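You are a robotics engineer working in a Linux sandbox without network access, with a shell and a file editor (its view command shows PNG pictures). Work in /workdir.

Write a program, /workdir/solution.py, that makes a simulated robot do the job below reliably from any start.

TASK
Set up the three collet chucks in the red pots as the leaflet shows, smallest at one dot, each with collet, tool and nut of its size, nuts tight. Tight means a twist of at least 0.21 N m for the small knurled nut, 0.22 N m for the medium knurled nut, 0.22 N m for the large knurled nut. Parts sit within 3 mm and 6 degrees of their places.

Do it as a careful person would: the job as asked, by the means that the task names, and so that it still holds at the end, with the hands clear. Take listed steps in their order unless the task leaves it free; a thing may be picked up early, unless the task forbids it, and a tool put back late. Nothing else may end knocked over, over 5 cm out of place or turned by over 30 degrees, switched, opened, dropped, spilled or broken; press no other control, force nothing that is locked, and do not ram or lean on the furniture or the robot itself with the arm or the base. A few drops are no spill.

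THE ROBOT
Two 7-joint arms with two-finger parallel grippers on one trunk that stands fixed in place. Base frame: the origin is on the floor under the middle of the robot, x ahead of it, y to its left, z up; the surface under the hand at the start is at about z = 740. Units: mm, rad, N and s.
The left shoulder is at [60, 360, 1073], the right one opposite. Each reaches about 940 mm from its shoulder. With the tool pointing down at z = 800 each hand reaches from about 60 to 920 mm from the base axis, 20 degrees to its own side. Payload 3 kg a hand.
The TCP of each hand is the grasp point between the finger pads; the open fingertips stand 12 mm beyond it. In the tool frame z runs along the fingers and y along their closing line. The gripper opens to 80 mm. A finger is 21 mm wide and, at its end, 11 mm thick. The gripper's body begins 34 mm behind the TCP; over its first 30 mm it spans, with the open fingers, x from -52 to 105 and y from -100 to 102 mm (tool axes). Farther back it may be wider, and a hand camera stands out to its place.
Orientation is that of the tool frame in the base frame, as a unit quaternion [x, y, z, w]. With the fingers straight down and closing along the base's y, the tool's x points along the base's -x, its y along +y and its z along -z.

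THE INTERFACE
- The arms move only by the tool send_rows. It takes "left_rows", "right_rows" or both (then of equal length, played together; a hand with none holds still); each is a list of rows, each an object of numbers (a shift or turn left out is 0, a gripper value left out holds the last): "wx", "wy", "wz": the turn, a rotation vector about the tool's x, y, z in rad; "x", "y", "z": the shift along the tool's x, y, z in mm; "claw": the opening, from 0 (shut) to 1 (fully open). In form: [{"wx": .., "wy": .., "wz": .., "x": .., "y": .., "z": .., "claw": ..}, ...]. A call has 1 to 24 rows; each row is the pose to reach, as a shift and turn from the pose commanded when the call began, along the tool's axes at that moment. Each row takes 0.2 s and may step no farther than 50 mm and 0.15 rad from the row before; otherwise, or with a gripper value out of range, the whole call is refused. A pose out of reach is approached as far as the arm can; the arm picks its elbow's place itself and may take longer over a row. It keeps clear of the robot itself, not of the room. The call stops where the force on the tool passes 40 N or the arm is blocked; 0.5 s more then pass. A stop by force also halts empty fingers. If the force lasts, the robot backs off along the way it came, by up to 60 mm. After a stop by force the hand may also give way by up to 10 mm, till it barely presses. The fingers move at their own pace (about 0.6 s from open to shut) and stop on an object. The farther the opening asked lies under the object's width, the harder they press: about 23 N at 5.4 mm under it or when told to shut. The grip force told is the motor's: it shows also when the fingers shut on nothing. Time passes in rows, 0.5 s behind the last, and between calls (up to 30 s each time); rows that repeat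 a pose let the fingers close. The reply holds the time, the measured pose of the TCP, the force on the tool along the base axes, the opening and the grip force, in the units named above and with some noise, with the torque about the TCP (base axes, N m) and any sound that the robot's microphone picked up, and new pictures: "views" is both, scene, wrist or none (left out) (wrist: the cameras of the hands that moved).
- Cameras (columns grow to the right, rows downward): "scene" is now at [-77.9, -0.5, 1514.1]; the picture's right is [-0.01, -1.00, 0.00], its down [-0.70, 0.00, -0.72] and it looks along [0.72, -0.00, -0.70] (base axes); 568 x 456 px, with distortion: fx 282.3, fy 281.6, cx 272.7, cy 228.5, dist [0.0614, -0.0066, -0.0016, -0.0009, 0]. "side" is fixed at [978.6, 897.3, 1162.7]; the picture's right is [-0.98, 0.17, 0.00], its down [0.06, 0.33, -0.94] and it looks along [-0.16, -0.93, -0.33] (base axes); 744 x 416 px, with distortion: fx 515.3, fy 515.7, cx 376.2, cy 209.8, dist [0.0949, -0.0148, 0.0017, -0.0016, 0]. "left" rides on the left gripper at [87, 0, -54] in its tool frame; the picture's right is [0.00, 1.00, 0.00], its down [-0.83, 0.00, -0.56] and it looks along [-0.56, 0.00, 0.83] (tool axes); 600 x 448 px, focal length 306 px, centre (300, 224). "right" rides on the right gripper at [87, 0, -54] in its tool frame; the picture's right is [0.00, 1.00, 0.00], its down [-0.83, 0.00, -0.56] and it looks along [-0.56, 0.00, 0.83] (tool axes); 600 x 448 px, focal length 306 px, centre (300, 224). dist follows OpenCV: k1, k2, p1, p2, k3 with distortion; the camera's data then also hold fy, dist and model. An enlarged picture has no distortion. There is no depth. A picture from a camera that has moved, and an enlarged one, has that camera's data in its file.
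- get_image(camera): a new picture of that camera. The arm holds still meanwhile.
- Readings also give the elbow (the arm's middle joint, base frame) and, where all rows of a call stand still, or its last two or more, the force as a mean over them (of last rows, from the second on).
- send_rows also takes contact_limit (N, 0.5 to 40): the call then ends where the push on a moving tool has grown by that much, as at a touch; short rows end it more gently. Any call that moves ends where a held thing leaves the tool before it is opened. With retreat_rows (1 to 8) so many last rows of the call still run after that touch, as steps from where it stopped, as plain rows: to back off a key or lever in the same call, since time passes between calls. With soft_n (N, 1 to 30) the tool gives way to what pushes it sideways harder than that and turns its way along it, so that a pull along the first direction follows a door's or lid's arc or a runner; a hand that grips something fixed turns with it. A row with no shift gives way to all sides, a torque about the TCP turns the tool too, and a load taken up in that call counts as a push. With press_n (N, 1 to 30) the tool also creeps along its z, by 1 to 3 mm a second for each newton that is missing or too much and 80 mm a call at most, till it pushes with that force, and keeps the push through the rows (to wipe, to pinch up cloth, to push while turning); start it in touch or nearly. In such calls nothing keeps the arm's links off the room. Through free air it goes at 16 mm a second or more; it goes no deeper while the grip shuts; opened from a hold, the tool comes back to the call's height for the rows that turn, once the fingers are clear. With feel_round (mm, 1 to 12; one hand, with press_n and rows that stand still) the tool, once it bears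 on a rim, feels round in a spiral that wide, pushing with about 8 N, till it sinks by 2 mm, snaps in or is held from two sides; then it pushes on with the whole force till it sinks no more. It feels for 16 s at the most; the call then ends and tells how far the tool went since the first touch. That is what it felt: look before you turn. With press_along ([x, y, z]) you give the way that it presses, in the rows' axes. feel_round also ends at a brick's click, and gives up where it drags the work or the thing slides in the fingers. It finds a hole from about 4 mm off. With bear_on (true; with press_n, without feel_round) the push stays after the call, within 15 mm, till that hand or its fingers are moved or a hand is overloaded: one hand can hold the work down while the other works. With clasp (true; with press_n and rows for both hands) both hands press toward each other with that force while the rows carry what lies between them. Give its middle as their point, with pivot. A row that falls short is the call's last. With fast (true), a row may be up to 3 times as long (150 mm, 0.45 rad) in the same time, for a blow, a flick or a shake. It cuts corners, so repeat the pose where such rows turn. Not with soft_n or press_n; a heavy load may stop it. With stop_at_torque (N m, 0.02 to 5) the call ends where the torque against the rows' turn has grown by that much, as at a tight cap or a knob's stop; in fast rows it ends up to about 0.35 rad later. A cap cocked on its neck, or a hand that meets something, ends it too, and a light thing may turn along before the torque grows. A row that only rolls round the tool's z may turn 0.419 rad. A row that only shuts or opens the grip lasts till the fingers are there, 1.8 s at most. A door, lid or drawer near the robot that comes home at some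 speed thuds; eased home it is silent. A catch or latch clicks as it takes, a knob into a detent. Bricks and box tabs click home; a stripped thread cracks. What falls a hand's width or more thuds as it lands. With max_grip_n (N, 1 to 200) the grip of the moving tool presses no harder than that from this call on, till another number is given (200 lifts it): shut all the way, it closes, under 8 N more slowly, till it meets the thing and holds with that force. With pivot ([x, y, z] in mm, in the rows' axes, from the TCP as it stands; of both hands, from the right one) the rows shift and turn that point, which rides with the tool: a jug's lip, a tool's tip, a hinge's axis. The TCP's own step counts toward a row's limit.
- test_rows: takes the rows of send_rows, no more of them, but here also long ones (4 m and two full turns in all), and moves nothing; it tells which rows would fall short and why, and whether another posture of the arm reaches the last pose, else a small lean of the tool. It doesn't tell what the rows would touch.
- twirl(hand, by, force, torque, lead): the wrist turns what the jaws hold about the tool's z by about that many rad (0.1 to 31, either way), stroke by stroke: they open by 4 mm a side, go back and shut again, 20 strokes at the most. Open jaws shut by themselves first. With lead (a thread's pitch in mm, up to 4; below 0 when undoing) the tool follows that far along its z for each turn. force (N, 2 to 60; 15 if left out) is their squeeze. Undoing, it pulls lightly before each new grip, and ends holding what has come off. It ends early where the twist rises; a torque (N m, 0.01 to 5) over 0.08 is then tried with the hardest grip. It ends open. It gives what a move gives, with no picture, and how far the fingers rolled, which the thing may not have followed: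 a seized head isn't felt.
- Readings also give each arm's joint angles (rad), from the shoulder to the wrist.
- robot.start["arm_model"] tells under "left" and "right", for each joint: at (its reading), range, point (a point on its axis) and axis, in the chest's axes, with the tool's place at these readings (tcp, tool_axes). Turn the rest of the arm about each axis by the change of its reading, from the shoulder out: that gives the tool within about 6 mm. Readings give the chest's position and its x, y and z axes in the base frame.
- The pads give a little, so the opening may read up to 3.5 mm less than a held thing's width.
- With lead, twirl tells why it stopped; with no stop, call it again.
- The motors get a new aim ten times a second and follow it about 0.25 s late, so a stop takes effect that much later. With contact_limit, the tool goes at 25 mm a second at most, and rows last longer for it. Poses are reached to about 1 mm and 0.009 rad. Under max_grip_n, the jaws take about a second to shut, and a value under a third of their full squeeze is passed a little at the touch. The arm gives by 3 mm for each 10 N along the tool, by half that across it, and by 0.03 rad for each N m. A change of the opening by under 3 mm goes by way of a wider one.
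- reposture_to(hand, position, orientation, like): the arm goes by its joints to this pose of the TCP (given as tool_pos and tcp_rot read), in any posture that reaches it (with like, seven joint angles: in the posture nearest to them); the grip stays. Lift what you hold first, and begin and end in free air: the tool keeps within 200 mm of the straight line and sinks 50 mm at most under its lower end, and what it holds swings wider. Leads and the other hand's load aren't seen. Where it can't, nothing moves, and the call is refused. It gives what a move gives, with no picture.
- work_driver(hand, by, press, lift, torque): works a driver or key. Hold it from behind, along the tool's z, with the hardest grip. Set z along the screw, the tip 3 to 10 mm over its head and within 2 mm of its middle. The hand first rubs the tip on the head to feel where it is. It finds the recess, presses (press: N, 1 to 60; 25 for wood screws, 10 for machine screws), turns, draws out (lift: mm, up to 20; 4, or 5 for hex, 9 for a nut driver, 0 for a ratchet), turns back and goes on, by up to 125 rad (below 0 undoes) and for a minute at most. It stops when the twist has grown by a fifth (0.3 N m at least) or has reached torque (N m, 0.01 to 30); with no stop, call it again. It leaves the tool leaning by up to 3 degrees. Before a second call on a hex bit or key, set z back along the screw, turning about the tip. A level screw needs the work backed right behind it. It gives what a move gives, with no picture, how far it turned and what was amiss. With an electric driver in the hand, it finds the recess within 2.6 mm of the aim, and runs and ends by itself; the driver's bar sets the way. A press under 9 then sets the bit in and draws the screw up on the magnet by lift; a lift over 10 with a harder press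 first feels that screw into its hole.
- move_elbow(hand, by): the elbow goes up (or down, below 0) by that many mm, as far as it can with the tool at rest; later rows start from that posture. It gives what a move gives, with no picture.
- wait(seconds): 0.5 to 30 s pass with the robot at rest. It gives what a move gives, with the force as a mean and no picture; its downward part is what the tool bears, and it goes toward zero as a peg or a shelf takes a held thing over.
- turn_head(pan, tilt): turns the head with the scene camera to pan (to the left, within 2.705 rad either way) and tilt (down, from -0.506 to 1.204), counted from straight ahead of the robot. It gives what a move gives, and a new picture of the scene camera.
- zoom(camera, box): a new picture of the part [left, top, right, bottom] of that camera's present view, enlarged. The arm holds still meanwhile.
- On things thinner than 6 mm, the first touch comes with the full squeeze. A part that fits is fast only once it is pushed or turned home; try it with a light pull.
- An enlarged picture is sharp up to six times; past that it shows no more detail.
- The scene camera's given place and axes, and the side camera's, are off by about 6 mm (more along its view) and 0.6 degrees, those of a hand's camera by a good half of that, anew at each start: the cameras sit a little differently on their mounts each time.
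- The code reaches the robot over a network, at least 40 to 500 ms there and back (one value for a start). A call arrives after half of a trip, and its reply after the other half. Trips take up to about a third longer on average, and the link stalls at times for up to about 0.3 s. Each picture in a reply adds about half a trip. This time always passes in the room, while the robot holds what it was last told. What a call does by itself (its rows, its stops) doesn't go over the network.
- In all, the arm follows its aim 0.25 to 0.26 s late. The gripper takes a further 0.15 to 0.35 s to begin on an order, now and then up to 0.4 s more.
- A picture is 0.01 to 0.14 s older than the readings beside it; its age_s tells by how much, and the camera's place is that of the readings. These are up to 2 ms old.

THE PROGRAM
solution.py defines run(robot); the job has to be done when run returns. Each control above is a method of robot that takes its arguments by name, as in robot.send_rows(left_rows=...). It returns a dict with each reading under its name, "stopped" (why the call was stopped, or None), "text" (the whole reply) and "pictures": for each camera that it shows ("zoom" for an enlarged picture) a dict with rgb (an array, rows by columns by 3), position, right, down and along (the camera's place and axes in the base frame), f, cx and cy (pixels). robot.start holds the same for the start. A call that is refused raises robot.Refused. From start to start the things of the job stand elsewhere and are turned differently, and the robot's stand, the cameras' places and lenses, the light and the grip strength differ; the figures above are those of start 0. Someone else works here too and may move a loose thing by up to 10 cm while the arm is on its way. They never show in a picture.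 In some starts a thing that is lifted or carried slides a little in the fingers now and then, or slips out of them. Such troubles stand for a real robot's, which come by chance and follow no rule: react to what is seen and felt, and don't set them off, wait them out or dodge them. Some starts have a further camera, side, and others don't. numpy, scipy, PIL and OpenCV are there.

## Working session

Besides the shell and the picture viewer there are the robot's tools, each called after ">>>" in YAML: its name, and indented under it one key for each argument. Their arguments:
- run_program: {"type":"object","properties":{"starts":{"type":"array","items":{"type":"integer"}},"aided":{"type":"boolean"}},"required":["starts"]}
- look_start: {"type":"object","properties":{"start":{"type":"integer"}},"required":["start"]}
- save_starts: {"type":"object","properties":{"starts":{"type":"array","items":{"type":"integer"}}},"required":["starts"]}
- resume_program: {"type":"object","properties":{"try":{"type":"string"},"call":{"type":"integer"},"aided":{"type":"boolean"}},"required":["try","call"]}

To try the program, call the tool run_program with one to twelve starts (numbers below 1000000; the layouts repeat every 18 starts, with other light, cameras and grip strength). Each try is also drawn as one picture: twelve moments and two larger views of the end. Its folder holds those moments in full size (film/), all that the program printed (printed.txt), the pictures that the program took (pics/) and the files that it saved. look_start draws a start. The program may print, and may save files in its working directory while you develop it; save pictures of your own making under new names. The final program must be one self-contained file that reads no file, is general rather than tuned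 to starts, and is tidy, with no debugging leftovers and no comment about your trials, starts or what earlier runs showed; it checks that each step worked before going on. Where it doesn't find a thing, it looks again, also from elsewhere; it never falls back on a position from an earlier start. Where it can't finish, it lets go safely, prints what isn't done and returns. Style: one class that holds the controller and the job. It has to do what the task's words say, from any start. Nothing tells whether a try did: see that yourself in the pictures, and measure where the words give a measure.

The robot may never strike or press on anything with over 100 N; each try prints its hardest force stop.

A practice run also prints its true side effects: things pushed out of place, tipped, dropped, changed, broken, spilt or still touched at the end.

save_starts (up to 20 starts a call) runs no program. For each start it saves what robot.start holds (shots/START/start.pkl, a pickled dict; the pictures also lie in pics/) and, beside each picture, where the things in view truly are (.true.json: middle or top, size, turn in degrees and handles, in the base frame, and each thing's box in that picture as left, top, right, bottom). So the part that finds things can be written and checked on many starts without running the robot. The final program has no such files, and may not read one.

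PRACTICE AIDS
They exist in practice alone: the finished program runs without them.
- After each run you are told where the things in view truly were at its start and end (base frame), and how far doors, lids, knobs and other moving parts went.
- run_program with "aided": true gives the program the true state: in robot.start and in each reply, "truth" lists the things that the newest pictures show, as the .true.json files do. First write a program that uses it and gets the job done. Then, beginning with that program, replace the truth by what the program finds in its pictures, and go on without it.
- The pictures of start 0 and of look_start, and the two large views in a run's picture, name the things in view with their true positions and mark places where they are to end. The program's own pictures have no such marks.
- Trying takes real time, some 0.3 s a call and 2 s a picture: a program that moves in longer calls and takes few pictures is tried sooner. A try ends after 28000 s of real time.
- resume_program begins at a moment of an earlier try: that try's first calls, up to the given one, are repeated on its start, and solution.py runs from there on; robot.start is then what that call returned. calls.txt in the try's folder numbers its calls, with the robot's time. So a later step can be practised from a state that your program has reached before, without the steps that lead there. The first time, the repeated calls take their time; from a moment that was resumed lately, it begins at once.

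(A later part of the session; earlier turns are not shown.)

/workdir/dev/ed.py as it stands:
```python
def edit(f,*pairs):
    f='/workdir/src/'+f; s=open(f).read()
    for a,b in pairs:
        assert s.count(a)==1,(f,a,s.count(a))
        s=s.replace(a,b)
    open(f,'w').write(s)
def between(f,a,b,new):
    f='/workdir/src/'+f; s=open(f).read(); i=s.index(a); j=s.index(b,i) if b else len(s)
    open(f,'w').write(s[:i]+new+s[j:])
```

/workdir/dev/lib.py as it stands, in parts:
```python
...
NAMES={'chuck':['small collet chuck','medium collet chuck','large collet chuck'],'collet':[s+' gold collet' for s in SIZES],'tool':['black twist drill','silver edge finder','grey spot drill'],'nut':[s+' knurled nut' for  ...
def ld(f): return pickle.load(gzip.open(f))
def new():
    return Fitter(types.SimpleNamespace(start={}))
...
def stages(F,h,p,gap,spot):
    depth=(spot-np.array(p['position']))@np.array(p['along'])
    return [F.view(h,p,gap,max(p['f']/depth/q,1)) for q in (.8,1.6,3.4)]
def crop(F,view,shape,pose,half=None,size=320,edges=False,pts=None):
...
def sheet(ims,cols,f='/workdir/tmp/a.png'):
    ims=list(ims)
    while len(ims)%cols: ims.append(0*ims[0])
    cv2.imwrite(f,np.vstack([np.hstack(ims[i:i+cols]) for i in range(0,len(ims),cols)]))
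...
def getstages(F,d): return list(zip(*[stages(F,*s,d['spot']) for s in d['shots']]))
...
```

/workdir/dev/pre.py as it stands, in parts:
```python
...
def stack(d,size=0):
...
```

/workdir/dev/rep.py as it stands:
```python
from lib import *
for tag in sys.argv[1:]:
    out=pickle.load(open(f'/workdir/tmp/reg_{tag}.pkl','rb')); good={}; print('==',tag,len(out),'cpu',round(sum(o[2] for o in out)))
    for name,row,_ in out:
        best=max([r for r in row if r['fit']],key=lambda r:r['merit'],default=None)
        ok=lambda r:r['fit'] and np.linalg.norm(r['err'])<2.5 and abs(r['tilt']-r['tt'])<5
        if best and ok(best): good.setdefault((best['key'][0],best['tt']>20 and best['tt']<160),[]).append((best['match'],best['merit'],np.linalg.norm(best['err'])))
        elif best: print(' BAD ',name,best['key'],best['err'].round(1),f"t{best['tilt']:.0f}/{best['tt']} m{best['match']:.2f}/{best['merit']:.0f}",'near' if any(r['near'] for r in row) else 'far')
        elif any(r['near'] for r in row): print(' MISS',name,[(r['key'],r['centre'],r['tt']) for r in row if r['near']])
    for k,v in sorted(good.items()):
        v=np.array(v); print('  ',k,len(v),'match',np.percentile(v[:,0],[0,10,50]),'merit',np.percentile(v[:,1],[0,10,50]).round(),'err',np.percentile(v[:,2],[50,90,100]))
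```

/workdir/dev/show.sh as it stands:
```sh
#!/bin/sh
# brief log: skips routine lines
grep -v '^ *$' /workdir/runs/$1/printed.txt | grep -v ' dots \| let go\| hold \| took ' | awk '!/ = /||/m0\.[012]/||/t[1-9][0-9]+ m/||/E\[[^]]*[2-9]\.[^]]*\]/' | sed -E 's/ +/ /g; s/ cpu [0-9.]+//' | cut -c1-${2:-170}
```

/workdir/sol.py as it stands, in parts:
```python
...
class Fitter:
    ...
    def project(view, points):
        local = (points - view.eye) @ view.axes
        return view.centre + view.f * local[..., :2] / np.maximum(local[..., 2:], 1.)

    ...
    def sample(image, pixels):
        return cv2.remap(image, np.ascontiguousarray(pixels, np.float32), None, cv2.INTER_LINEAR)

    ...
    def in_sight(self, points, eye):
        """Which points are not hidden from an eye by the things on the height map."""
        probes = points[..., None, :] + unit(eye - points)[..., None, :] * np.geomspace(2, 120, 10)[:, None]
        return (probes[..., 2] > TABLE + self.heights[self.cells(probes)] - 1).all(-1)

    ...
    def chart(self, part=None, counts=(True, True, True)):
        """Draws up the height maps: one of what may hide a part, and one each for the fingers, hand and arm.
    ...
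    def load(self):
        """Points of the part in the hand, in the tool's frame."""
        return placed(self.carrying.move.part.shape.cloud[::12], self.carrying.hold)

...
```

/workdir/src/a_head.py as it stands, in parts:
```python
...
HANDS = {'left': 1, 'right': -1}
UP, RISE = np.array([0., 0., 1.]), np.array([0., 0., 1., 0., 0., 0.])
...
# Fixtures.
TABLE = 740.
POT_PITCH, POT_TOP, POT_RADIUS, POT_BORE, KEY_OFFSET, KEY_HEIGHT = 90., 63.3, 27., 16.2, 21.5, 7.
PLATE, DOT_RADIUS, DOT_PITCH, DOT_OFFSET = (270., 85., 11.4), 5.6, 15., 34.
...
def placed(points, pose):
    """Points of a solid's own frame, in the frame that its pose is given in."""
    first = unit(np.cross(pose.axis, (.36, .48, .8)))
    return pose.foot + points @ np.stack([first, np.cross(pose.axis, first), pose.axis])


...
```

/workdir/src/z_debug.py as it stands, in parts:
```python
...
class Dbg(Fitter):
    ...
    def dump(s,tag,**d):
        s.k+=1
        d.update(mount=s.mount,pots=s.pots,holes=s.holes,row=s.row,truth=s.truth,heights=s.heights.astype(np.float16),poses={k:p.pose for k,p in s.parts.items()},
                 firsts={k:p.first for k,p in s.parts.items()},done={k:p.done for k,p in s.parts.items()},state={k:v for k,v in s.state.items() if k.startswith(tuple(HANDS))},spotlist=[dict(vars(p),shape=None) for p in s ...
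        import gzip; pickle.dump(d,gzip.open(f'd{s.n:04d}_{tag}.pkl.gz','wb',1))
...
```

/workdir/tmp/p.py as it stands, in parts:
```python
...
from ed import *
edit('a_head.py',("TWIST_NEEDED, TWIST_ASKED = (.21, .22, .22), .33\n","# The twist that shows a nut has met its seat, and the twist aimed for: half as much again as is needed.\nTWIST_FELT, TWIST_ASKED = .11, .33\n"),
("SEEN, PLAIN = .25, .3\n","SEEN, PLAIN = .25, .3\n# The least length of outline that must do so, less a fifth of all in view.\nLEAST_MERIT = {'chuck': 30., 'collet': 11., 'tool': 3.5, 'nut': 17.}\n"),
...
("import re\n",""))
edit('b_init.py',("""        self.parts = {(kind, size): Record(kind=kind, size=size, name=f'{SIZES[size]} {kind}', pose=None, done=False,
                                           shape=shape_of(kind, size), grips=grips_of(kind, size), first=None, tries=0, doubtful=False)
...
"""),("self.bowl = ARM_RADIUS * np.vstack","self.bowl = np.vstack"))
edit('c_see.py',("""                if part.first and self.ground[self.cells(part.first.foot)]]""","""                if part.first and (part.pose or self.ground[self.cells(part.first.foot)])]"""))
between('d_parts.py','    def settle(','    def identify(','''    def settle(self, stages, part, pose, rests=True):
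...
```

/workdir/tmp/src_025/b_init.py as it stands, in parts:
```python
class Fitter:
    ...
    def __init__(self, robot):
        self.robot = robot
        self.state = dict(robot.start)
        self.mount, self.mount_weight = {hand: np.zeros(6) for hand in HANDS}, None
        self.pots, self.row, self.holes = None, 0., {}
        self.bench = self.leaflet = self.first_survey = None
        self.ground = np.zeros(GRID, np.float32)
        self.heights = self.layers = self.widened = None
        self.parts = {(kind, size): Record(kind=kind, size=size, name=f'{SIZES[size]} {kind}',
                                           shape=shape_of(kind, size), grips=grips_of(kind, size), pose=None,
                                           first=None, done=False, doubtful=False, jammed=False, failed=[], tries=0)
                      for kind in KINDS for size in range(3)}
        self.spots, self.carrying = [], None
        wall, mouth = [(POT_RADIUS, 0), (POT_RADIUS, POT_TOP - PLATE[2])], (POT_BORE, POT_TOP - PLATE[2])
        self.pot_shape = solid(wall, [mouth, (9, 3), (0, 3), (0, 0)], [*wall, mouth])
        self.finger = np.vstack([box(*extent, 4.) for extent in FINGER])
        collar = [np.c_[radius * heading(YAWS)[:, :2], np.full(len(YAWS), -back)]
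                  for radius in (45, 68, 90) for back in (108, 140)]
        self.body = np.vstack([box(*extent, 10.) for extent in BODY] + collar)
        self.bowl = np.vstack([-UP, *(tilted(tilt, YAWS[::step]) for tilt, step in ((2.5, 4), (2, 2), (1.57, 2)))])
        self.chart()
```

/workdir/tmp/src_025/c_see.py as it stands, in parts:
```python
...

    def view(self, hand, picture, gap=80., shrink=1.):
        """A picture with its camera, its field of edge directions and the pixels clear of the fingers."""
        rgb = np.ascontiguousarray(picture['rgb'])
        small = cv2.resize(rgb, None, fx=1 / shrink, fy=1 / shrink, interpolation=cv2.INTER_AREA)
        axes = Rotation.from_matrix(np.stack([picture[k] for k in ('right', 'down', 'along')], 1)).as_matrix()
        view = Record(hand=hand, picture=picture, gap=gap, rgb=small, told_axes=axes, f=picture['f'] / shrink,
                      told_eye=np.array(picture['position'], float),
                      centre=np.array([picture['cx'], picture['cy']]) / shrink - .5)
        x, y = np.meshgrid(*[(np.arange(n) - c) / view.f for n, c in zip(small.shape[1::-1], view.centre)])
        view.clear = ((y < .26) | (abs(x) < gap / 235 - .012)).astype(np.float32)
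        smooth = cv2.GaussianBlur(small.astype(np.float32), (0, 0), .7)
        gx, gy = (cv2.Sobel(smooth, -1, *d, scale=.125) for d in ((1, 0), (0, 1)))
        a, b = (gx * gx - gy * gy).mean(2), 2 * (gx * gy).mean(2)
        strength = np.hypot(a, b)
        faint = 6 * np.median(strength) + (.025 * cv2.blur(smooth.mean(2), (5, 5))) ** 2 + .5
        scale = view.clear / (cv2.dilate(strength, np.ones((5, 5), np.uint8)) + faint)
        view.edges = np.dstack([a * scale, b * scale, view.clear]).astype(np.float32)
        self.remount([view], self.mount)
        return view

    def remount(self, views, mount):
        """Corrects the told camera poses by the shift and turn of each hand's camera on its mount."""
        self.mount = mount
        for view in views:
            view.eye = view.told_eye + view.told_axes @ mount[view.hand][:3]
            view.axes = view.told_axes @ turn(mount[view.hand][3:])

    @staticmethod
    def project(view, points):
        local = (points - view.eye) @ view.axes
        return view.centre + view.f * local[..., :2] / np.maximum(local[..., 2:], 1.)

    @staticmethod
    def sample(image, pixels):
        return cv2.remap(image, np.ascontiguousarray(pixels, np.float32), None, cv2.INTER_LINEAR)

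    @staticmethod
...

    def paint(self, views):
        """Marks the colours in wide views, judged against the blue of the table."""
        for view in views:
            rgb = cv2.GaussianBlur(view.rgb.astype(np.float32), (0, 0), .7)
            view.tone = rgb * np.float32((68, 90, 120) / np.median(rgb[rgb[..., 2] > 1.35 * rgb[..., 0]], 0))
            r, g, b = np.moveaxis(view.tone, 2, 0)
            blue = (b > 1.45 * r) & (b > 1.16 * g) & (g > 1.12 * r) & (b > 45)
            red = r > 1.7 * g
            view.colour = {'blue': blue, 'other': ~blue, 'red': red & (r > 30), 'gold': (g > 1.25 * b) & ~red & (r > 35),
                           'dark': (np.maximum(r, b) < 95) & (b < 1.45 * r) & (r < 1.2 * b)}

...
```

```bash
cd /workdir; grep -H 'left the tool' runs/0{17,18,19,20,21,22,23,24,25,26}_*/log.txt | sed -E 's/ +/ /g' | cut -c6-100; for s in 14 10 7; do echo "=== $s"; dev/show.sh 026_start$s 190 | grep -v 'PLAN.*cost [0-3]\.\|dropped for\|SHORT\|TEST' | awk '/DROP/{f=1} f' | sed -E 's/\| true.*//; s/\([-0-9]+,[-0-9]+\)-[0-9]+ //g' | grep -v 'insp.*\] *$' | awk '!s[substr($0,index($0,"]")+1,40)]++' | tail -n +8 | head -48; done
```

```text
019_start2/log.txt:267 450 send_rows right 14 [ 587.3 -241.8 875. 2.88 -0.08] [-0.7, 0.6, -0.2]
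019_start2/log.txt:606 1029 send_rows right 18 [ 520. -156.5 886.1 -0. 0.34] [0.2, 0.8, -0.7] 0
019_start6/log.txt:163 344 send_rows left 17 [657. 132.4 922.3 -3.07 0.04] [-0.1, -0.2, 0.0] 0.
019_start6/log.txt:528 1096 send_rows left 13 [ 461.2 -191.9 799. -1.57 -0.01] [-0.3, -0.3, 0.0
019_start9/log.txt:165 295 send_rows left 14 [662.6 329.7 946.8 -2.31 0.01] [-0.3, -1.4, 1.0] 0
025_start12/log.txt:184 243 send_rows left 9 [721.1 226.6 898.3 -0.27 -0. -0. ] [-0.4, 0.6, 0.8
025_start12/log.txt:484 637 send_rows right 10 [595.3 34. 937.7 3.41 0. -0. ] [-0.2, 1.7, -0.6]
026_start10/log.txt:943 1229 send_rows right 6 [ 709.2 -180.4 834. 0.52 0. 0. ] [0.1, 0.3, -0.7
026_start10/log.txt:1042 1378 send_rows right 19 [ 571.4 -127.1 889.1 2.62 0.46 -0. ] [-0.2, 4.
026_start14/log.txt:673 1042 send_rows left 19 [682. 138.2 790.6 1.16 -0.33 0.14] [0.6, -0.1, 1
026_start2/log.txt:224 294 send_rows right 11 8 [ 620.7 -140.3 868.8 -0. 0.09 0. ] [1.2, 0.6, -
=== 14
[473 706s] insp collet [570. -50. 848.] 1:0.44/37
[484 722s] DROP at [ 599.7 -147.5 906.5 0.26 0.09 0. ]
[556 831s] spots collet (762,-138)0 (610,163)0 (803,-42)0 (798,-130)0 (756,-140)199 (570,-140)0 (570,40)0 (570,-50)0 
[569 853s] insp collet [ 762. -138. 754.] 2:0.56/60
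[569 853s] = large collet [ 757. -139. 757.] t180 m0.56 E[-0.4 -0.3 0. ] tt180
[572 866s] PLAN small collet left (0, 100, None) [681.97 137.99 758.95 -1.98 0.33 -0.14] [ 427.98 -202. 753.08 -0. 0.03 0. ] 32 33 cost 15.5
the hand did not get down to the small collet; trying again
[596 912s] PLAN large collet right (1, 160, None) [ 755.51 -139.29 755.15 0. -0.35 0. ] [ 443.48 -208.03 757.93 2.09 0.92 -0. ] 34 34 cost 20.6
[626 960s] = large collet [ 434. -191. 752.] t81 m0.55 E[0.4 0.6 0.4] tt82
[627 960s] PLAN large collet right (0, 65, None) [ 442.33 -205.58 757.84 2.08 -0.29 0. ] [ 572.96 -141.6 870.82 -0.52 1.13 0. ] 34 42 cost 6.5
[663 1024s] PLAN small collet left (0, -100, None) [682.31 137.94 758.95 1.16 -0.33 0.14] [ 427.98 -202. 753.08 -3.14 -0.03 0. ] 32 33 cost 17.1
[673 1042s] send_rows stopped in row 2 (left hand): the held thing left the tool; the commanded pose is now the measured o [682.0, 138.2, 790.6] [0.6, -0.1, 1.0] 0.1 
the left hand did not get through: stopped in row 2 (left hand): the held thing left the tool; the commanded pose is now the measured one; trying again
[741 1140s] spots collet (727,81)0 (613,161)0 (803,-41)0 (798,-132)0 (570,40)0 (570,-50)0 (570,-140)0 
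[756 1169s] = small collet [727. 80. 748.] t82 m0.52 E[-0.5 0.2 0.2] tt82
[757 1169s] PLAN small collet left (0, -85, None) [738.26 82.59 753.24 0.03 -0.05 0. ] [ 428.13 -202. 753.4 -3.14 -0.07 -0. ] 37 33 cost 11.4
[789 1226s] = small collet [ 442. -202. 748.] t83 m0.52 E[ 0.1 0.6 -0.2] tt82
[790 1226s] PLAN small collet left (0, 65, None) [ 428.92 -202.43 754.97 -0. -0.31 0. ] [572.31 41.71 870.54 0.79 1.13 0. ] 33 33 cost 5.3
[820 1266s] spots tool (660,-330)100 (660,-274)89 (660,-386)84 
[833 1289s] insp tool [ 660. -330. 778.] 0:0.38/8 2:0.40/10
[845 1304s] insp tool [ 660. -274. 778.] 1:0.49/28
[856 1319s] insp tool [ 660. -386. 778.] 0:0.53/14
[868 1336s] DROP at [580.1 -16.4 932.6 2.88 -0.09 -0. ]
[882 1357s] spots tool 
[938 1441s] spots tool (577,-17)0 (608,163)0 (802,-42)0 (798,-130)0 (570,40)0 (570,-50)0 (570,-140)0 
[973 1496s] insp tool [802. -42. 828.] 0:0.26/18 2:0.42/29
[984 1514s] insp tool [ 798. -130. 833.] 0:0.34/22 2:0.43/30
[984 1514s] = large tool [802. -59. 800.] t90 m0.42 E[141.8 271.2 18.7] tt0
[984 1514s] = small tool [ 794. -123. 804.] t90 m0.34 E[ 214. -106. 20.9] tt0
[996 1532s] DROP at [ 596.9 -115.4 939.1 2.35 0.01 0. ]
[1068 1637s] spots tool (658,-120)0 (611,160)0 (578,-17)0 (660,-330)122 (570,-50)0 (570,40)0 (570,-140)0 
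[1079 1654s] insp tool [ 658. -120. 773.] 0:0.57/52 1:0.42/41 2:0.39/32
[1091 1672s] insp tool [611. 160. 778.] 0:0.38/24 1:0.30/18 2:0.47/36
[1113 1703s] insp tool [ 660. -330. 778.] 0:0.39/8 2:0.46/14
[1168 1775s] = small tool [ 660. -120. 748.] t89 m0.57 E[ 80.3 -102.7 -35. ] tt0
[1168 1775s] = large tool [591. 157. 747.] t90 m0.47 E[-68.9 487.1 -33.6] tt0
[1226 1860s] spots tool (615,162)0 (577,-16)0 (660,-330)119 (570,-50)0 (570,40)0 (570,-140)0 
[1361 2053s] spots tool (578,-17)0 (611,162)0 (797,-133)0 (570,-50)0 (570,40)0 (570,-140)0 
[1385 2089s] insp tool [611. 162. 778.] 0:0.40/27 1:0.29/16 2:0.30/18
[1396 2106s] insp tool [ 797. -133. 833.] 0:0.40/27 1:0.30/18 2:0.35/21
[1452 2181s] = small tool [615. 148. 755.] t90 m0.40 E[ 35.4 165.2 -28.3] tt0
[1452 2181s] = large tool [ 797. -124. 806.] t90 m0.35 E[136.7 205.9 25.5] tt0
no way was found to grip the large tool; trying again
[1522 2289s] spots tool (659,-120)0 (581,-19)0 (802,-42)0 (798,-131)0 (660,-330)122 (570,-50)0 (570,-140)0 (570,40)0 
[1534 2308s] insp tool [ 659. -120. 773.] 0:0.57/51 1:0.46/47 2:0.39/31
[1545 2323s] insp tool [581. -19. 784.] 0:0.39/14
[1557 2340s] insp tool [802. -42. 828.] 0:0.48/31
[1568 2358s] insp tool [ 798. -131. 833.] 0:0.34/23 2:0.40/28
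=== 10
[463 595s] DROP at [620.8 7. 911.3 0.26 0.08 0. ]
[535 689s] spots collet (655,311)0 (605,-90)0 (640,230)0 (620,10)0 (620,189)0 (620,99)0 
[583 755s] insp collet [620. 10. 846.] 2:0.51/57
[624 805s] DROP at [ 549.4 -145.6 822.1 -2.88 -0. 0. ]
[669 857s] spots tool (710,-182)145 (710,-238)138 (710,-126)104 
[683 879s] insp tool [ 710. -182. 778.] 0:0.32/5 2:0.38/10
[694 891s] insp tool [ 710. -238. 778.] 0:0.49/13
[705 904s] insp tool [ 710. -126. 778.] 1:0.41/22
[716 919s] DROP at [654.4 22.5 930.5 1.36 -0.26 0. ]
[730 936s] spots tool 
[787 1018s] spots tool (653,26)0 (654,312)0 (645,228)0 (1061,51)0 (620,189)0 (620,99)0 (620,10)0 
[798 1030s] insp tool [653. 26. 784.] 0:0.50/23
[809 1046s] DROP at [659.2 0.5 935.8 1.89 0.18 -0. ]
[881 1140s] spots tool (739,-7)0 (657,312)0 (639,225)0 (651,31)0 (620,99)0 (620,189)0 (620,10)0 
[892 1157s] insp tool [739. -7. 773.] 0:0.63/58 1:0.43/41 2:0.32/20
[906 1180s] insp tool [657. 312. 778.] 0:0.27/9 2:0.28/7
[918 1194s] insp tool [639. 225. 784.] 0:0.32/16 2:0.26/9
[929 1208s] insp tool [651. 31. 784.] 0:0.45/20
[929 1208s] = medium tool [741. -5. 745.] t90 m0.43 E[-0.3 -0.3 -0.1] tt90
[943 1229s] send_rows stopped in row 2 (right hand): the held thing left the tool; the commanded pose is now the measured [709.2, -180.4, 834.0] [0.1, 0.3, -0.7] 0.0 
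the right hand did not get through: stopped in row 2 (right hand): the held thing left the tool; the commanded pose is now the measured one; trying again
no way was found to grip the small tool; trying again
[968 1259s] PLAN medium tool right (1, -95, None) [740.38 -5.37 753.54 0.31 -0.09 0. ] [ 512.59 -370.34 755.6 -0.52 0.21 0. ] 18 26 cost 15.2
[997 1302s] = medium tool [ 511. -371. 745.] t90 m0.47 E[-0.6 0.2 -0.1] tt90
[1016 1342s] send_rows None [619.4, 7.3, 887.8] [3.5, -0.4, 4.3] 11.4 
[1031 1358s] PLAN medium tool right (0, 70, None) [ 527.2 -379.67 755.15 2.63 -0.35 0. ] [616.85 100.86 887.11 2.62 1.22 -0. ] 26 26 cost 4.9
[1042 1378s] send_rows stopped in row 11 (right hand): the held thing left the tool; the commanded pose is now the measured [571.4, -127.1, 889.1] [-0.2, 4.2, 1.1] 0.0 
[1110 1469s] spots tool (553,-195)0 (1061,50)0 (656,312)0 (644,228)0 (620,99)0 (620,189)0 (620,10)0 
[1122 1486s] insp tool [ 553. -195. 773.] 0:0.61/52 1:0.48/27
no place to look from; looking at the next place
[1134 1504s] insp tool [656. 312. 778.] 0:0.37/24
[1145 1516s] insp tool [644. 228. 784.] 0:0.36/22
[1202 1590s] = small tool [ 554. -194. 753.] t82 m0.61 E[-100. -218.1 -30.3] tt0
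[1260 1667s] spots tool (652,26)0 (655,312)0 (620,99)0 (620,189)0 (620,10)0 
[1271 1680s] insp tool [652. 26. 784.] 0:0.41/16
[1399 1850s] spots tool (552,-196)0 (657,312)0 (637,228)0 (650,32)0 (620,99)0 (620,189)0 (620,10)0 
[1411 1867s] insp tool [ 552. -196. 773.] 0:0.57/48 1:0.35/26
[1435 1898s] insp tool [637. 228. 784.] 0:0.31/15
[1447 1912s] insp tool [650. 32. 784.] 0:0.46/20
[1504 1986s] = small tool [ 554. -194. 752.] t82 m0.57 E[ -99.9 -217.9 -31.4] tt0
[1505 1986s] PLAN small tool right (0, 70, None) [ 568.29 -187.57 764.45 3.51 -0.2 0.14] [616.68 190.23 887.11 2.88 1.22 0. ] 28 24 cost 5.9
[1531 2032s] send_rows None [610.5, 191.7, 917.3] [0.3, -0.2, 5.2] 8.7 
the small tool sits askew in the fingers; trying again
[1550 2058s] = small tool [ 555. -197. 752.] t76 m0.52 E[ -98.7 -220.8 -31.1] tt0
[1552 2064s] PLAN small tool left (0, 65, None) [ 568.83 -189.99 762.57 -2.8 -0.18 0.27] [617.55 187.35 887.37 -2.36 1.13 0. ] 32 24 cost 5.8
[1574 2111s] send_rows None [616.8, 186.0, 912.4] [-1.0, 1.5, 6.1] 8.7 
[1654 2211s] spots tool (781,191)0 (653,26)0 (658,312)0 (639,229)0 (620,189)0 (620,99)0 (620,10)0 
[1667 2234s] insp tool [781. 191. 773.] 0:0.51/43 1:0.43/42
=== 7
[573 812s] DROP at [628.6 15.7 911.6 0.11 -0.18 -0.01]
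[645 914s] spots collet (675,75)0 (722,213)0 (587,-247)0 (620,89)0 (620,-1)0 (620,-90)0 
[656 930s] insp collet [675. 75. 754.] 0:0.50/36 1:0.28/11
[656 930s] = small collet [676. 75. 748.] t81 m0.50 E[-0.4 -0.6 -0. ] tt82
[657 930s] PLAN large collet right (0, 70, None) [ 585.36 -236.06 773.14 0.85 0.13 -0.25] [620.95 -93.1 869.95 -1.05 1.22 0. ] 50 42 cost 6.7
[689 992s] PLAN small collet left (0, 55, None) [685.71 84.4 759.92 -2.36 -0.45 -0.14] [621.81 91.99 871.36 1.05 0.96 -0. ] 29 33 cost 9.2
[721 1041s] spots tool (709,-338)93 (709,-282)89 (710,-226)86 
[732 1060s] insp tool [ 709. -338. 778.] 0:0.53/15
[743 1073s] insp tool [ 709. -282. 778.] 0:0.31/5 2:0.43/13
[754 1086s] insp tool [ 710. -226. 778.] 1:0.42/23
[765 1101s] DROP at [636.2 37. 936.1 2.88 0. 0. ]
[779 1120s] spots tool 
[835 1199s] spots tool (631,35)0 (593,-214)0 (620,89)0 (620,-1)0 (620,-90)0 
[846 1214s] insp tool [631. 35. 784.] 0:0.33/10
[857 1230s] DROP at [633. -33.2 938.1 3.15 -0. -0. ]
[929 1332s] spots tool (820,111)0 (595,-214)0 (628,36)0 (620,-1)0 (620,89)0 (620,-90)0 
[943 1357s] insp tool [820. 111. 773.] 0:0.45/34 1:0.47/46 2:0.38/28
[943 1357s] = medium tool [821. 112. 745.] t90 m0.47 E[-0.3 0.1 -0.1] tt90
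[956 1383s] DROP at [ 636.3 -122.2 940.1 0.52 -0. 0. ]
[1028 1487s] spots tool (667,-115)0 (593,-215)0 (628,34)0 (620,-90)0 (620,89)0 (620,-1)0 
[1039 1503s] insp tool [ 667. -115. 784.] 0:0.39/25 1:0.37/28 2:0.39/30
[1039 1503s] = large tool [ 673. -118. 753.] t74 m0.39 E[-3.8 0.8 0.9] tt103
no way was found to grip the small tool; trying again
[1054 1537s] PLAN medium tool left (1, -110, None) [819.64 112.48 755.15 -0.39 -0.35 -0. ] [488.08 -47.86 755.67 -2.09 -0.05 0. ] 26 18 cost 21.5
[1084 1581s] = medium tool [489. -45. 745.] t90 m0.43 E[ 0. -0.9 -0.1] tt90
[1088 1592s] PLAN large tool right (1, -95, None) [ 674.26 -118.62 764.13 2.77 -0.37 0. ] [488.25 74.14 753.54 3.67 -0.09 0. ] 20 20 cost 16.0
[1120 1636s] = large tool [491. 75. 757.] t87 m0.32 E[-4.1 0.1 10.8] tt90
[1124 1645s] PLAN medium tool left (0, -50, None) [479.55 -61.48 755.78 -2.09 0.7 0. ] [621.78 1.51 888.09 -2.09 -0.87 0. ] 26 26 cost 5.5
[1146 1696s] send_rows None [621.3, 6.2, 890.4] [4.0, 0.2, 5.7] 8.2 
[1163 1724s] PLAN large tool right (0, 70, None) [506.39 85.69 767.51 3.81 -0.3 0.45] [621.35 -92.98 887.11 -1.05 1.22 0. ] 38 28 cost 10.6
the large tool may have been moved; trying again
[1180 1750s] = large tool [494. 75. 746.] t90 m0.32 E[-0.6 0.3 -0.1] tt90
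[1193 1772s] PLAN large tool right (1, -85, None) [494.66 75.43 753.54 0.49 0.09 0. ] [486.94 62.61 757.66 2.62 0.39 0. ] 28 28 cost 13.2
[1222 1818s] = large tool [484. 56. 742.] t90 m0.33 E[-2.5 -7.2 -4.3] tt90
no way was found to grip the large tool; trying again
[1234 1840s] = large tool [489. 65. 748.] t90 m0.38 E[1.7 1.9 1.6] tt90
[1247 1862s] PLAN large tool right (0, -50, None) [471.43 75.14 755.78 2.61 0.7 0. ] [621.58 -92.09 888.09 2.36 -0.87 0. ] 28 28 cost 4.6
[1267 1912s] send_rows None [630.2, -99.7, 887.6] [-3.1, 1.1, 5.7] 10.3 
[1317 1997s] = small tool [633. 19. 763.] t76 m0.28 E[ -3.3 -17.9 -19.7] tt0
[1385 2104s] spots tool (866,102)0 (865,-36)0 (871,240)0 (633,34)0 (620,89)0 (620,-1)0 (620,-90)0 
no place to look from; looking at the next place
Giving up: not every tool could be set up
Not done: small tool, small nut, medium nut, large nut
END 1421 2156.1 ++++++-++---grep: runs/017_*/log.txt: No such file or directory
grep: runs/018_*/log.txt: No such file or directory
```

```bash
cd /workdir/dev && cat ../tmp/reg_base.out; python rep.py base
```

```text
== base 452 cpu 122
 BAD  025_start12/d0564 ('tool', 1) [-0.2 12.8  5.3] t90/90 m0.29/15 near
 BAD  019_start6/d0117 ('chuck', 0) [215.3  25.9 -29.5] t74/0 m0.36/84 near
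 MISS 019_start9/d0116 [(('chuck', 0), [580.0, 476.0, 791.0], 0)]
   ('chuck', False) 104 match [0.31 0.37 0.41] merit [ 68. 101. 127.] err [0.51 0.76 0.93]
   ('chuck', True) 32 match [0.31 0.34 0.37] merit [62. 72. 93.] err [0.33 0.74 1.29]
   ('collet', False) 112 match [0.35 0.42 0.48] merit [23. 31. 47.] err [0.48 0.77 0.92]
   ('collet', True) 12 match [0.5  0.51 0.53] merit [45. 50. 52.] err [0.29 0.64 0.67]
   ('nut', False) 93 match [0.33 0.38 0.42] merit [34. 43. 60.] err [0.55 0.82 1.12]
   ('tool', False) 75 match [0.3  0.36 0.45] merit [ 5.  7. 14.] err [0.35 0.73 2.13]
   ('tool', True) 1 match [0.51 0.51 0.51] merit [52. 52. 52.] err [0.65 0.65 0.65]
```

```bash
cd /workdir/dev && export OMP_NUM_THREADS=1 OPENBLAS_NUM_THREADS=1 && python - <<'E'
from ed import *
between('c_see.py',"    def view(self","    def remount",'''    def view(self, hand, picture, gap=80., shrink=1.):
        """A picture with its camera, the pixels clear of the fingers, its colours and its field of edges.

        Colours are judged against the blue of the table, which also outlines shiny parts better than their shading.
        """
        rgb = cv2.resize(np.ascontiguousarray(picture['rgb']), None, fx=1 / shrink, fy=1 / shrink,
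                         interpolation=cv2.INTER_AREA)
        axes = Rotation.from_matrix(np.stack([picture[k] for k in ('right', 'down', 'along')], 1)).as_matrix()
        view = Record(hand=hand, picture=picture, gap=gap, rgb=rgb, told_axes=axes, f=picture['f'] / shrink,
                      told_eye=np.array(picture['position'], float),
                      centre=np.array([picture['cx'], picture['cy']]) / shrink - .5)
        x, y = np.meshgrid(*[(np.arange(n) - c) / view.f for n, c in zip(rgb.shape[1::-1], view.centre)])
        view.clear = ((y < .26) | (abs(x) < gap / 235 - .012)).astype(np.float32)
        smooth = cv2.GaussianBlur(rgb.astype(np.float32), (0, 0), .7)
        blue = (smooth[..., 2] > 1.35 * smooth[..., 0]) & (smooth[..., 2] > 35)
        if blue.mean() > .15:
            self.table_colour[hand] = np.median(smooth[blue], 0)
        view.tone = smooth * np.float32(TABLE_COLOUR / self.table_colour[hand])
        view.bare = np.clip((view.tone[..., 2] / (view.tone[..., 0] + 4) - 1.3) / .25, 0, 1)
        shading = self.edge_field(smooth, (.025 * cv2.blur(smooth.mean(2), (5, 5))) ** 2 + .5)
        border = self.edge_field(cv2.GaussianBlur(view.bare, (0, 0), .7), .02)
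        stronger = np.linalg.norm(border, axis=2) > np.linalg.norm(shading, axis=2)
        view.edges = np.dstack([np.where(stronger[..., None], border, shading), np.ones_like(view.clear)])
        view.edges *= view.clear[..., None]
        self.remount([view], self.mount)
        return view

    @staticmethod
    def edge_field(image, faint):
        """Edges as vectors at twice their normal's angle, of length near one where they stand out."""
        gx, gy = (np.atleast_3d(cv2.Sobel(image, -1, *order, scale=.125)) for order in ((1, 0), (0, 1)))
        field = np.dstack([(gx * gx - gy * gy).mean(2), 2 * (gx * gy).mean(2)])
        strength = np.linalg.norm(field, axis=2)
        return field / (cv2.dilate(strength, np.ones((5, 5), np.uint8)) + 6 * np.median(strength) + faint)[..., None]

''')
edit('c_see.py',("""    def paint(self, views):
        \"\"\"Marks the colours in wide views, judged against the blue of the table.\"\"\"
        for view in views:
            rgb = cv2.GaussianBlur(view.rgb.astype(np.float32), (0, 0), .7)
            view.tone = rgb * np.float32((68, 90, 120) / np.median(rgb[rgb[..., 2] > 1.35 * rgb[..., 0]], 0))
""","""    @staticmethod
    def paint(views):
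        \"\"\"Marks the colours in wide views.\"\"\"
        for view in views:
"""))
edit('a_head.py',("TABLE = 740.\n","TABLE, TABLE_COLOUR = 740., np.array([68., 90., 120.])\n"))
edit('b_init.py',("        self.pots, self.row,","        self.table_colour = dict.fromkeys(HANDS, TABLE_COLOUR)\n        self.pots, self.row,"))
E
cat >> lib.py <<'E'
_tc={}
def table_colour(run):
    if run not in _tc:
        d=ld(glob.glob(f'/workdir/runs/{run}/d*_calib.pkl.gz')[0]); F=new()
        for k in (0,6): F.view(*d['views'][k])
        _tc[run]=F.table_colour
    return dict(_tc[run])
_cases2,_holds=cases,holds
def cases(pattern):
    for F,d in _cases2(pattern):
        F.table_colour=table_colour(d['name'].split('/')[0]); yield F,d
def holds(pattern):
    for run in sorted(glob.glob('/workdir/runs/'+pattern)):
        for f in sorted(glob.glob(run+'/d*_hold.pkl.gz')):
            d=ld(f); F=new(); F.mount=d['mount']; F.heights=d['heights'].astype(np.float32); d['name']=f[14:-12]
            part=F.parts[d['key']]; p=d['fits'][0]; F.table_colour=table_colour(run.split('/')[-1])
            yield F,d,part,stages(F,*d['shots'][0],p.foot+p.axis*part.shape.length/2)
E
cat > w5.py <<'E'
from lib import *
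ims=[]
for spec in sys.argv[1:]:
  run,n=spec.split(':')
  for F,d in _cases2(run) if 0 else cases(run):
    if f'd{int(n):04d}' not in d['name']: continue
    parts=[F.parts[k] for k in d['keys']]; F.chart(None); st=getstages(F,d); v=st[-1][0]; p=Record(foot=d['spot']-UP*35,axis=UP); sh=F.parts['tool',1].shape
    w=Record(**vars(v)); w.rgb=np.dstack([(v.bare*255).astype(np.uint8)]*3)
    ims+=[crop(F,v,sh,p,half=65,size=210,pts=False),crop(F,w,sh,p,half=65,size=210,pts=False),crop(F,v,sh,p,half=65,size=210,edges=True,pts=False)]
    break
sheet(ims,6)
E
cd .. && ./build.sh && cd dev && timeout 280 python w5.py 025_start12:564 026_start14:984 026_start14:1091 026_start10:918 026_start10:929 026_start7:1039 026_start7:1180 026_start7:656 025_start17:213 025_start13:677
```

```text
(no output)
```

View /workdir/tmp/a.png

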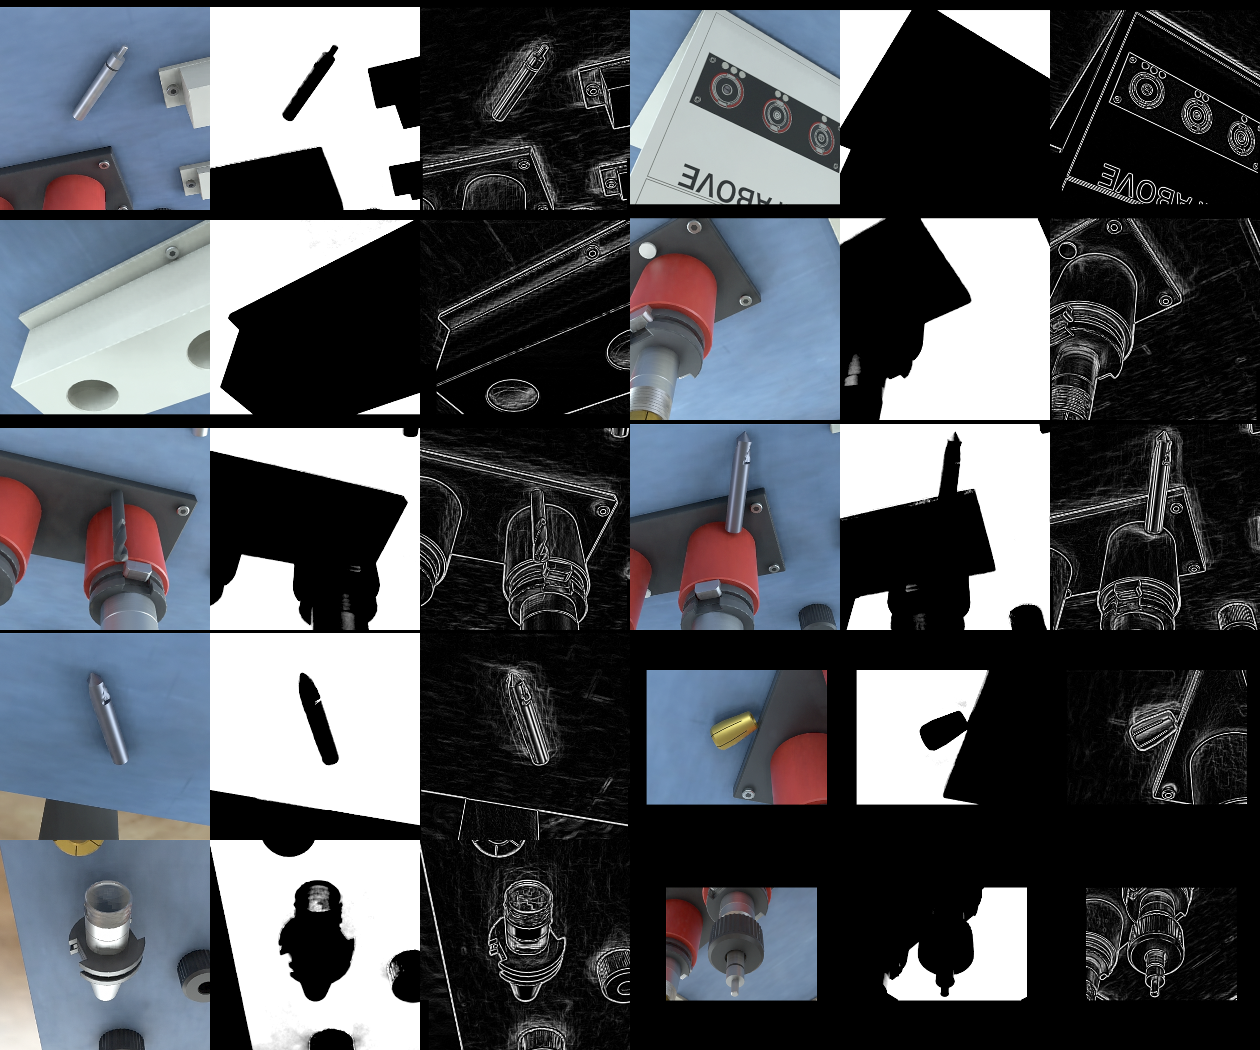

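```bash
cd /workdir/dev && export OMP_NUM_THREADS=1 OPENBLAS_NUM_THREADS=1 && cat > w6.py <<'E'
from lib import *
out=[]
for pat in sys.argv[2:]:
  for F,d in cases(pat):
    parts=[F.parts[k] for k in d['keys']]; F.chart(parts[0] if len(parts)==1 else None); st=None
    for p,q in zip(parts,d['fits']):
        if not q or q.match<.25: continue
        ts=[d['truth'][n] for n in NAMES[p.kind] if n in d['truth']]; c=q.foot+q.axis*p.shape.length/2
        e=[np.linalg.norm(c-t['centre']) for t in ts]; t=d['truth'].get(NAMES[p.kind][p.size])
        right=t and np.linalg.norm(c-t['centre'])<3
        if not right and min(e)<25: continue
        st=st or [stages(F,*s,d['spot'])[1] for s in d['shots']]
        P=placed(p.shape.cloud[::3]*(.8,.8,1),q); T=[]
        for v in st: T+=list(F.sample(v.tone,F.project(v,P)[None])[0][F.in_sight(P,v.eye)])
        ring=placed(p.shape.cloud[::9]*(1+5/p.shape.radius,1+5/p.shape.radius,1),q)
        out.append((d['name'],(p.kind,p.size),bool(right),abs(q.axis[2])<.8,np.array(T)))
pickle.dump(out,open(f'/workdir/tmp/tones{sys.argv[1]}.pkl','wb'))
E
(timeout 560 python w6.py A '026_start1*' '025_start1*' & timeout 560 python w6.py B '026_start[27]' '025_start[048]' '019_*'; wait); cat > w7.py <<'E'
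from lib import *
out=sum((pickle.load(open(f'/workdir/tmp/tones{k}.pkl','rb')) for k in 'AB'),[]); G={}
for name,key,right,lying,T in out:
    if len(T)<5: continue
    r,g,b=T.T
    G.setdefault((key[0],key[1] if key[0]=='tool' and right else 9,right,lying),[]).append((np.median(g),np.median(b/(r+1)),np.mean(b/(r+4)>1.42),np.mean(b/(r+12)>1.25),np.mean(b/(r+20)>1.13),np.mean(r>1.3*b+1)))
for k,v in sorted(G.items()):
    v=np.array(v); f=lambda i,q,n=2:np.percentile(v[:,i],q).round(n)
    print(k,len(v),'g',f(0,[0,5,50,95,100],0),'b/r',f(1,[0,5,50,95,100]),'bare',f(2,[50,100]),f(3,[50,100]),f(4,[50,100]),'gold',f(5,[0,100]))
E
python w7.py
```

```text
('chuck', 9, True, np.False_) 140 g [42. 46. 52. 63. 71.] b/r [0.99 1.04 1.1  1.15 1.17] bare [0.01 0.13] [0.02 0.12] [0.02 0.12] gold [0.   0.19]
('chuck', 9, True, np.True_) 34 g [66. 75. 83. 90. 93.] b/r [1.08 1.09 1.12 1.14 1.15] bare [0.02 0.06] [0.01 0.06] [0.01 0.05] gold [0.   0.03]
('collet', 9, False, np.True_) 9 g [  0.  18. 171. 188. 190.] b/r [0.   0.19 0.97 1.   1.  ] bare [0.   0.01] [0.   0.01] [0.   0.01] gold [0. 0.]
('collet', 9, True, np.False_) 161 g [50. 65. 76. 90. 98.] b/r [0.29 0.3  0.35 0.46 0.56] bare [0.   0.01] [0. 0.] [0. 0.] gold [0.78 1.  ]
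('collet', 9, True, np.True_) 32 g [ 76.  77.  85.  97. 101.] b/r [0.31 0.33 0.35 0.38 0.41] bare [0. 0.] [0. 0.] [0. 0.] gold [0.79 1.  ]
('nut', 9, True, np.False_) 93 g [29. 32. 38. 43. 47.] b/r [1.03 1.06 1.09 1.12 1.16] bare [0.   0.06] [0.   0.02] [0.   0.01] gold [0.   0.01]
('tool', 0, True, np.False_) 45 g [15. 17. 41. 50. 52.] b/r [0.87 0.93 1.11 1.24 1.26] bare [0.01 0.04] [0.01 0.04] [0.01 0.03] gold [0.   0.24]
('tool', 1, True, np.False_) 28 g [ 72.  72.  96. 112. 116.] b/r [1.   1.01 1.04 1.07 1.09] bare [0.   0.01] [0.   0.01] [0.   0.01] gold [0.   0.05]
('tool', 1, True, np.True_) 9 g [ 91.  91. 103. 110. 112.] b/r [1.07 1.07 1.08 1.1  1.1 ] bare [0.05 0.06] [0.04 0.05] [0.03 0.04] gold [0. 0.]
('tool', 2, True, np.False_) 33 g [44. 46. 61. 72. 74.] b/r [1.11 1.11 1.14 1.17 1.17] bare [0.01 0.06] [0.01 0.04] [0.01 0.04] gold [0.  0.1]
('tool', 2, True, np.True_) 4 g [48. 48. 49. 58. 59.] b/r [1.13 1.13 1.16 1.18 1.18] bare [0.18 0.27] [0.13 0.18] [0.05 0.09] gold [0.   0.04]
('tool', 9, False, np.True_) 34 g [ 22.  39. 119. 137. 149.] b/r [0.93 0.95 1.   1.6  1.69] bare [0.   0.52] [0.  0.5] [0.  0.5] gold [0.   0.42]
```

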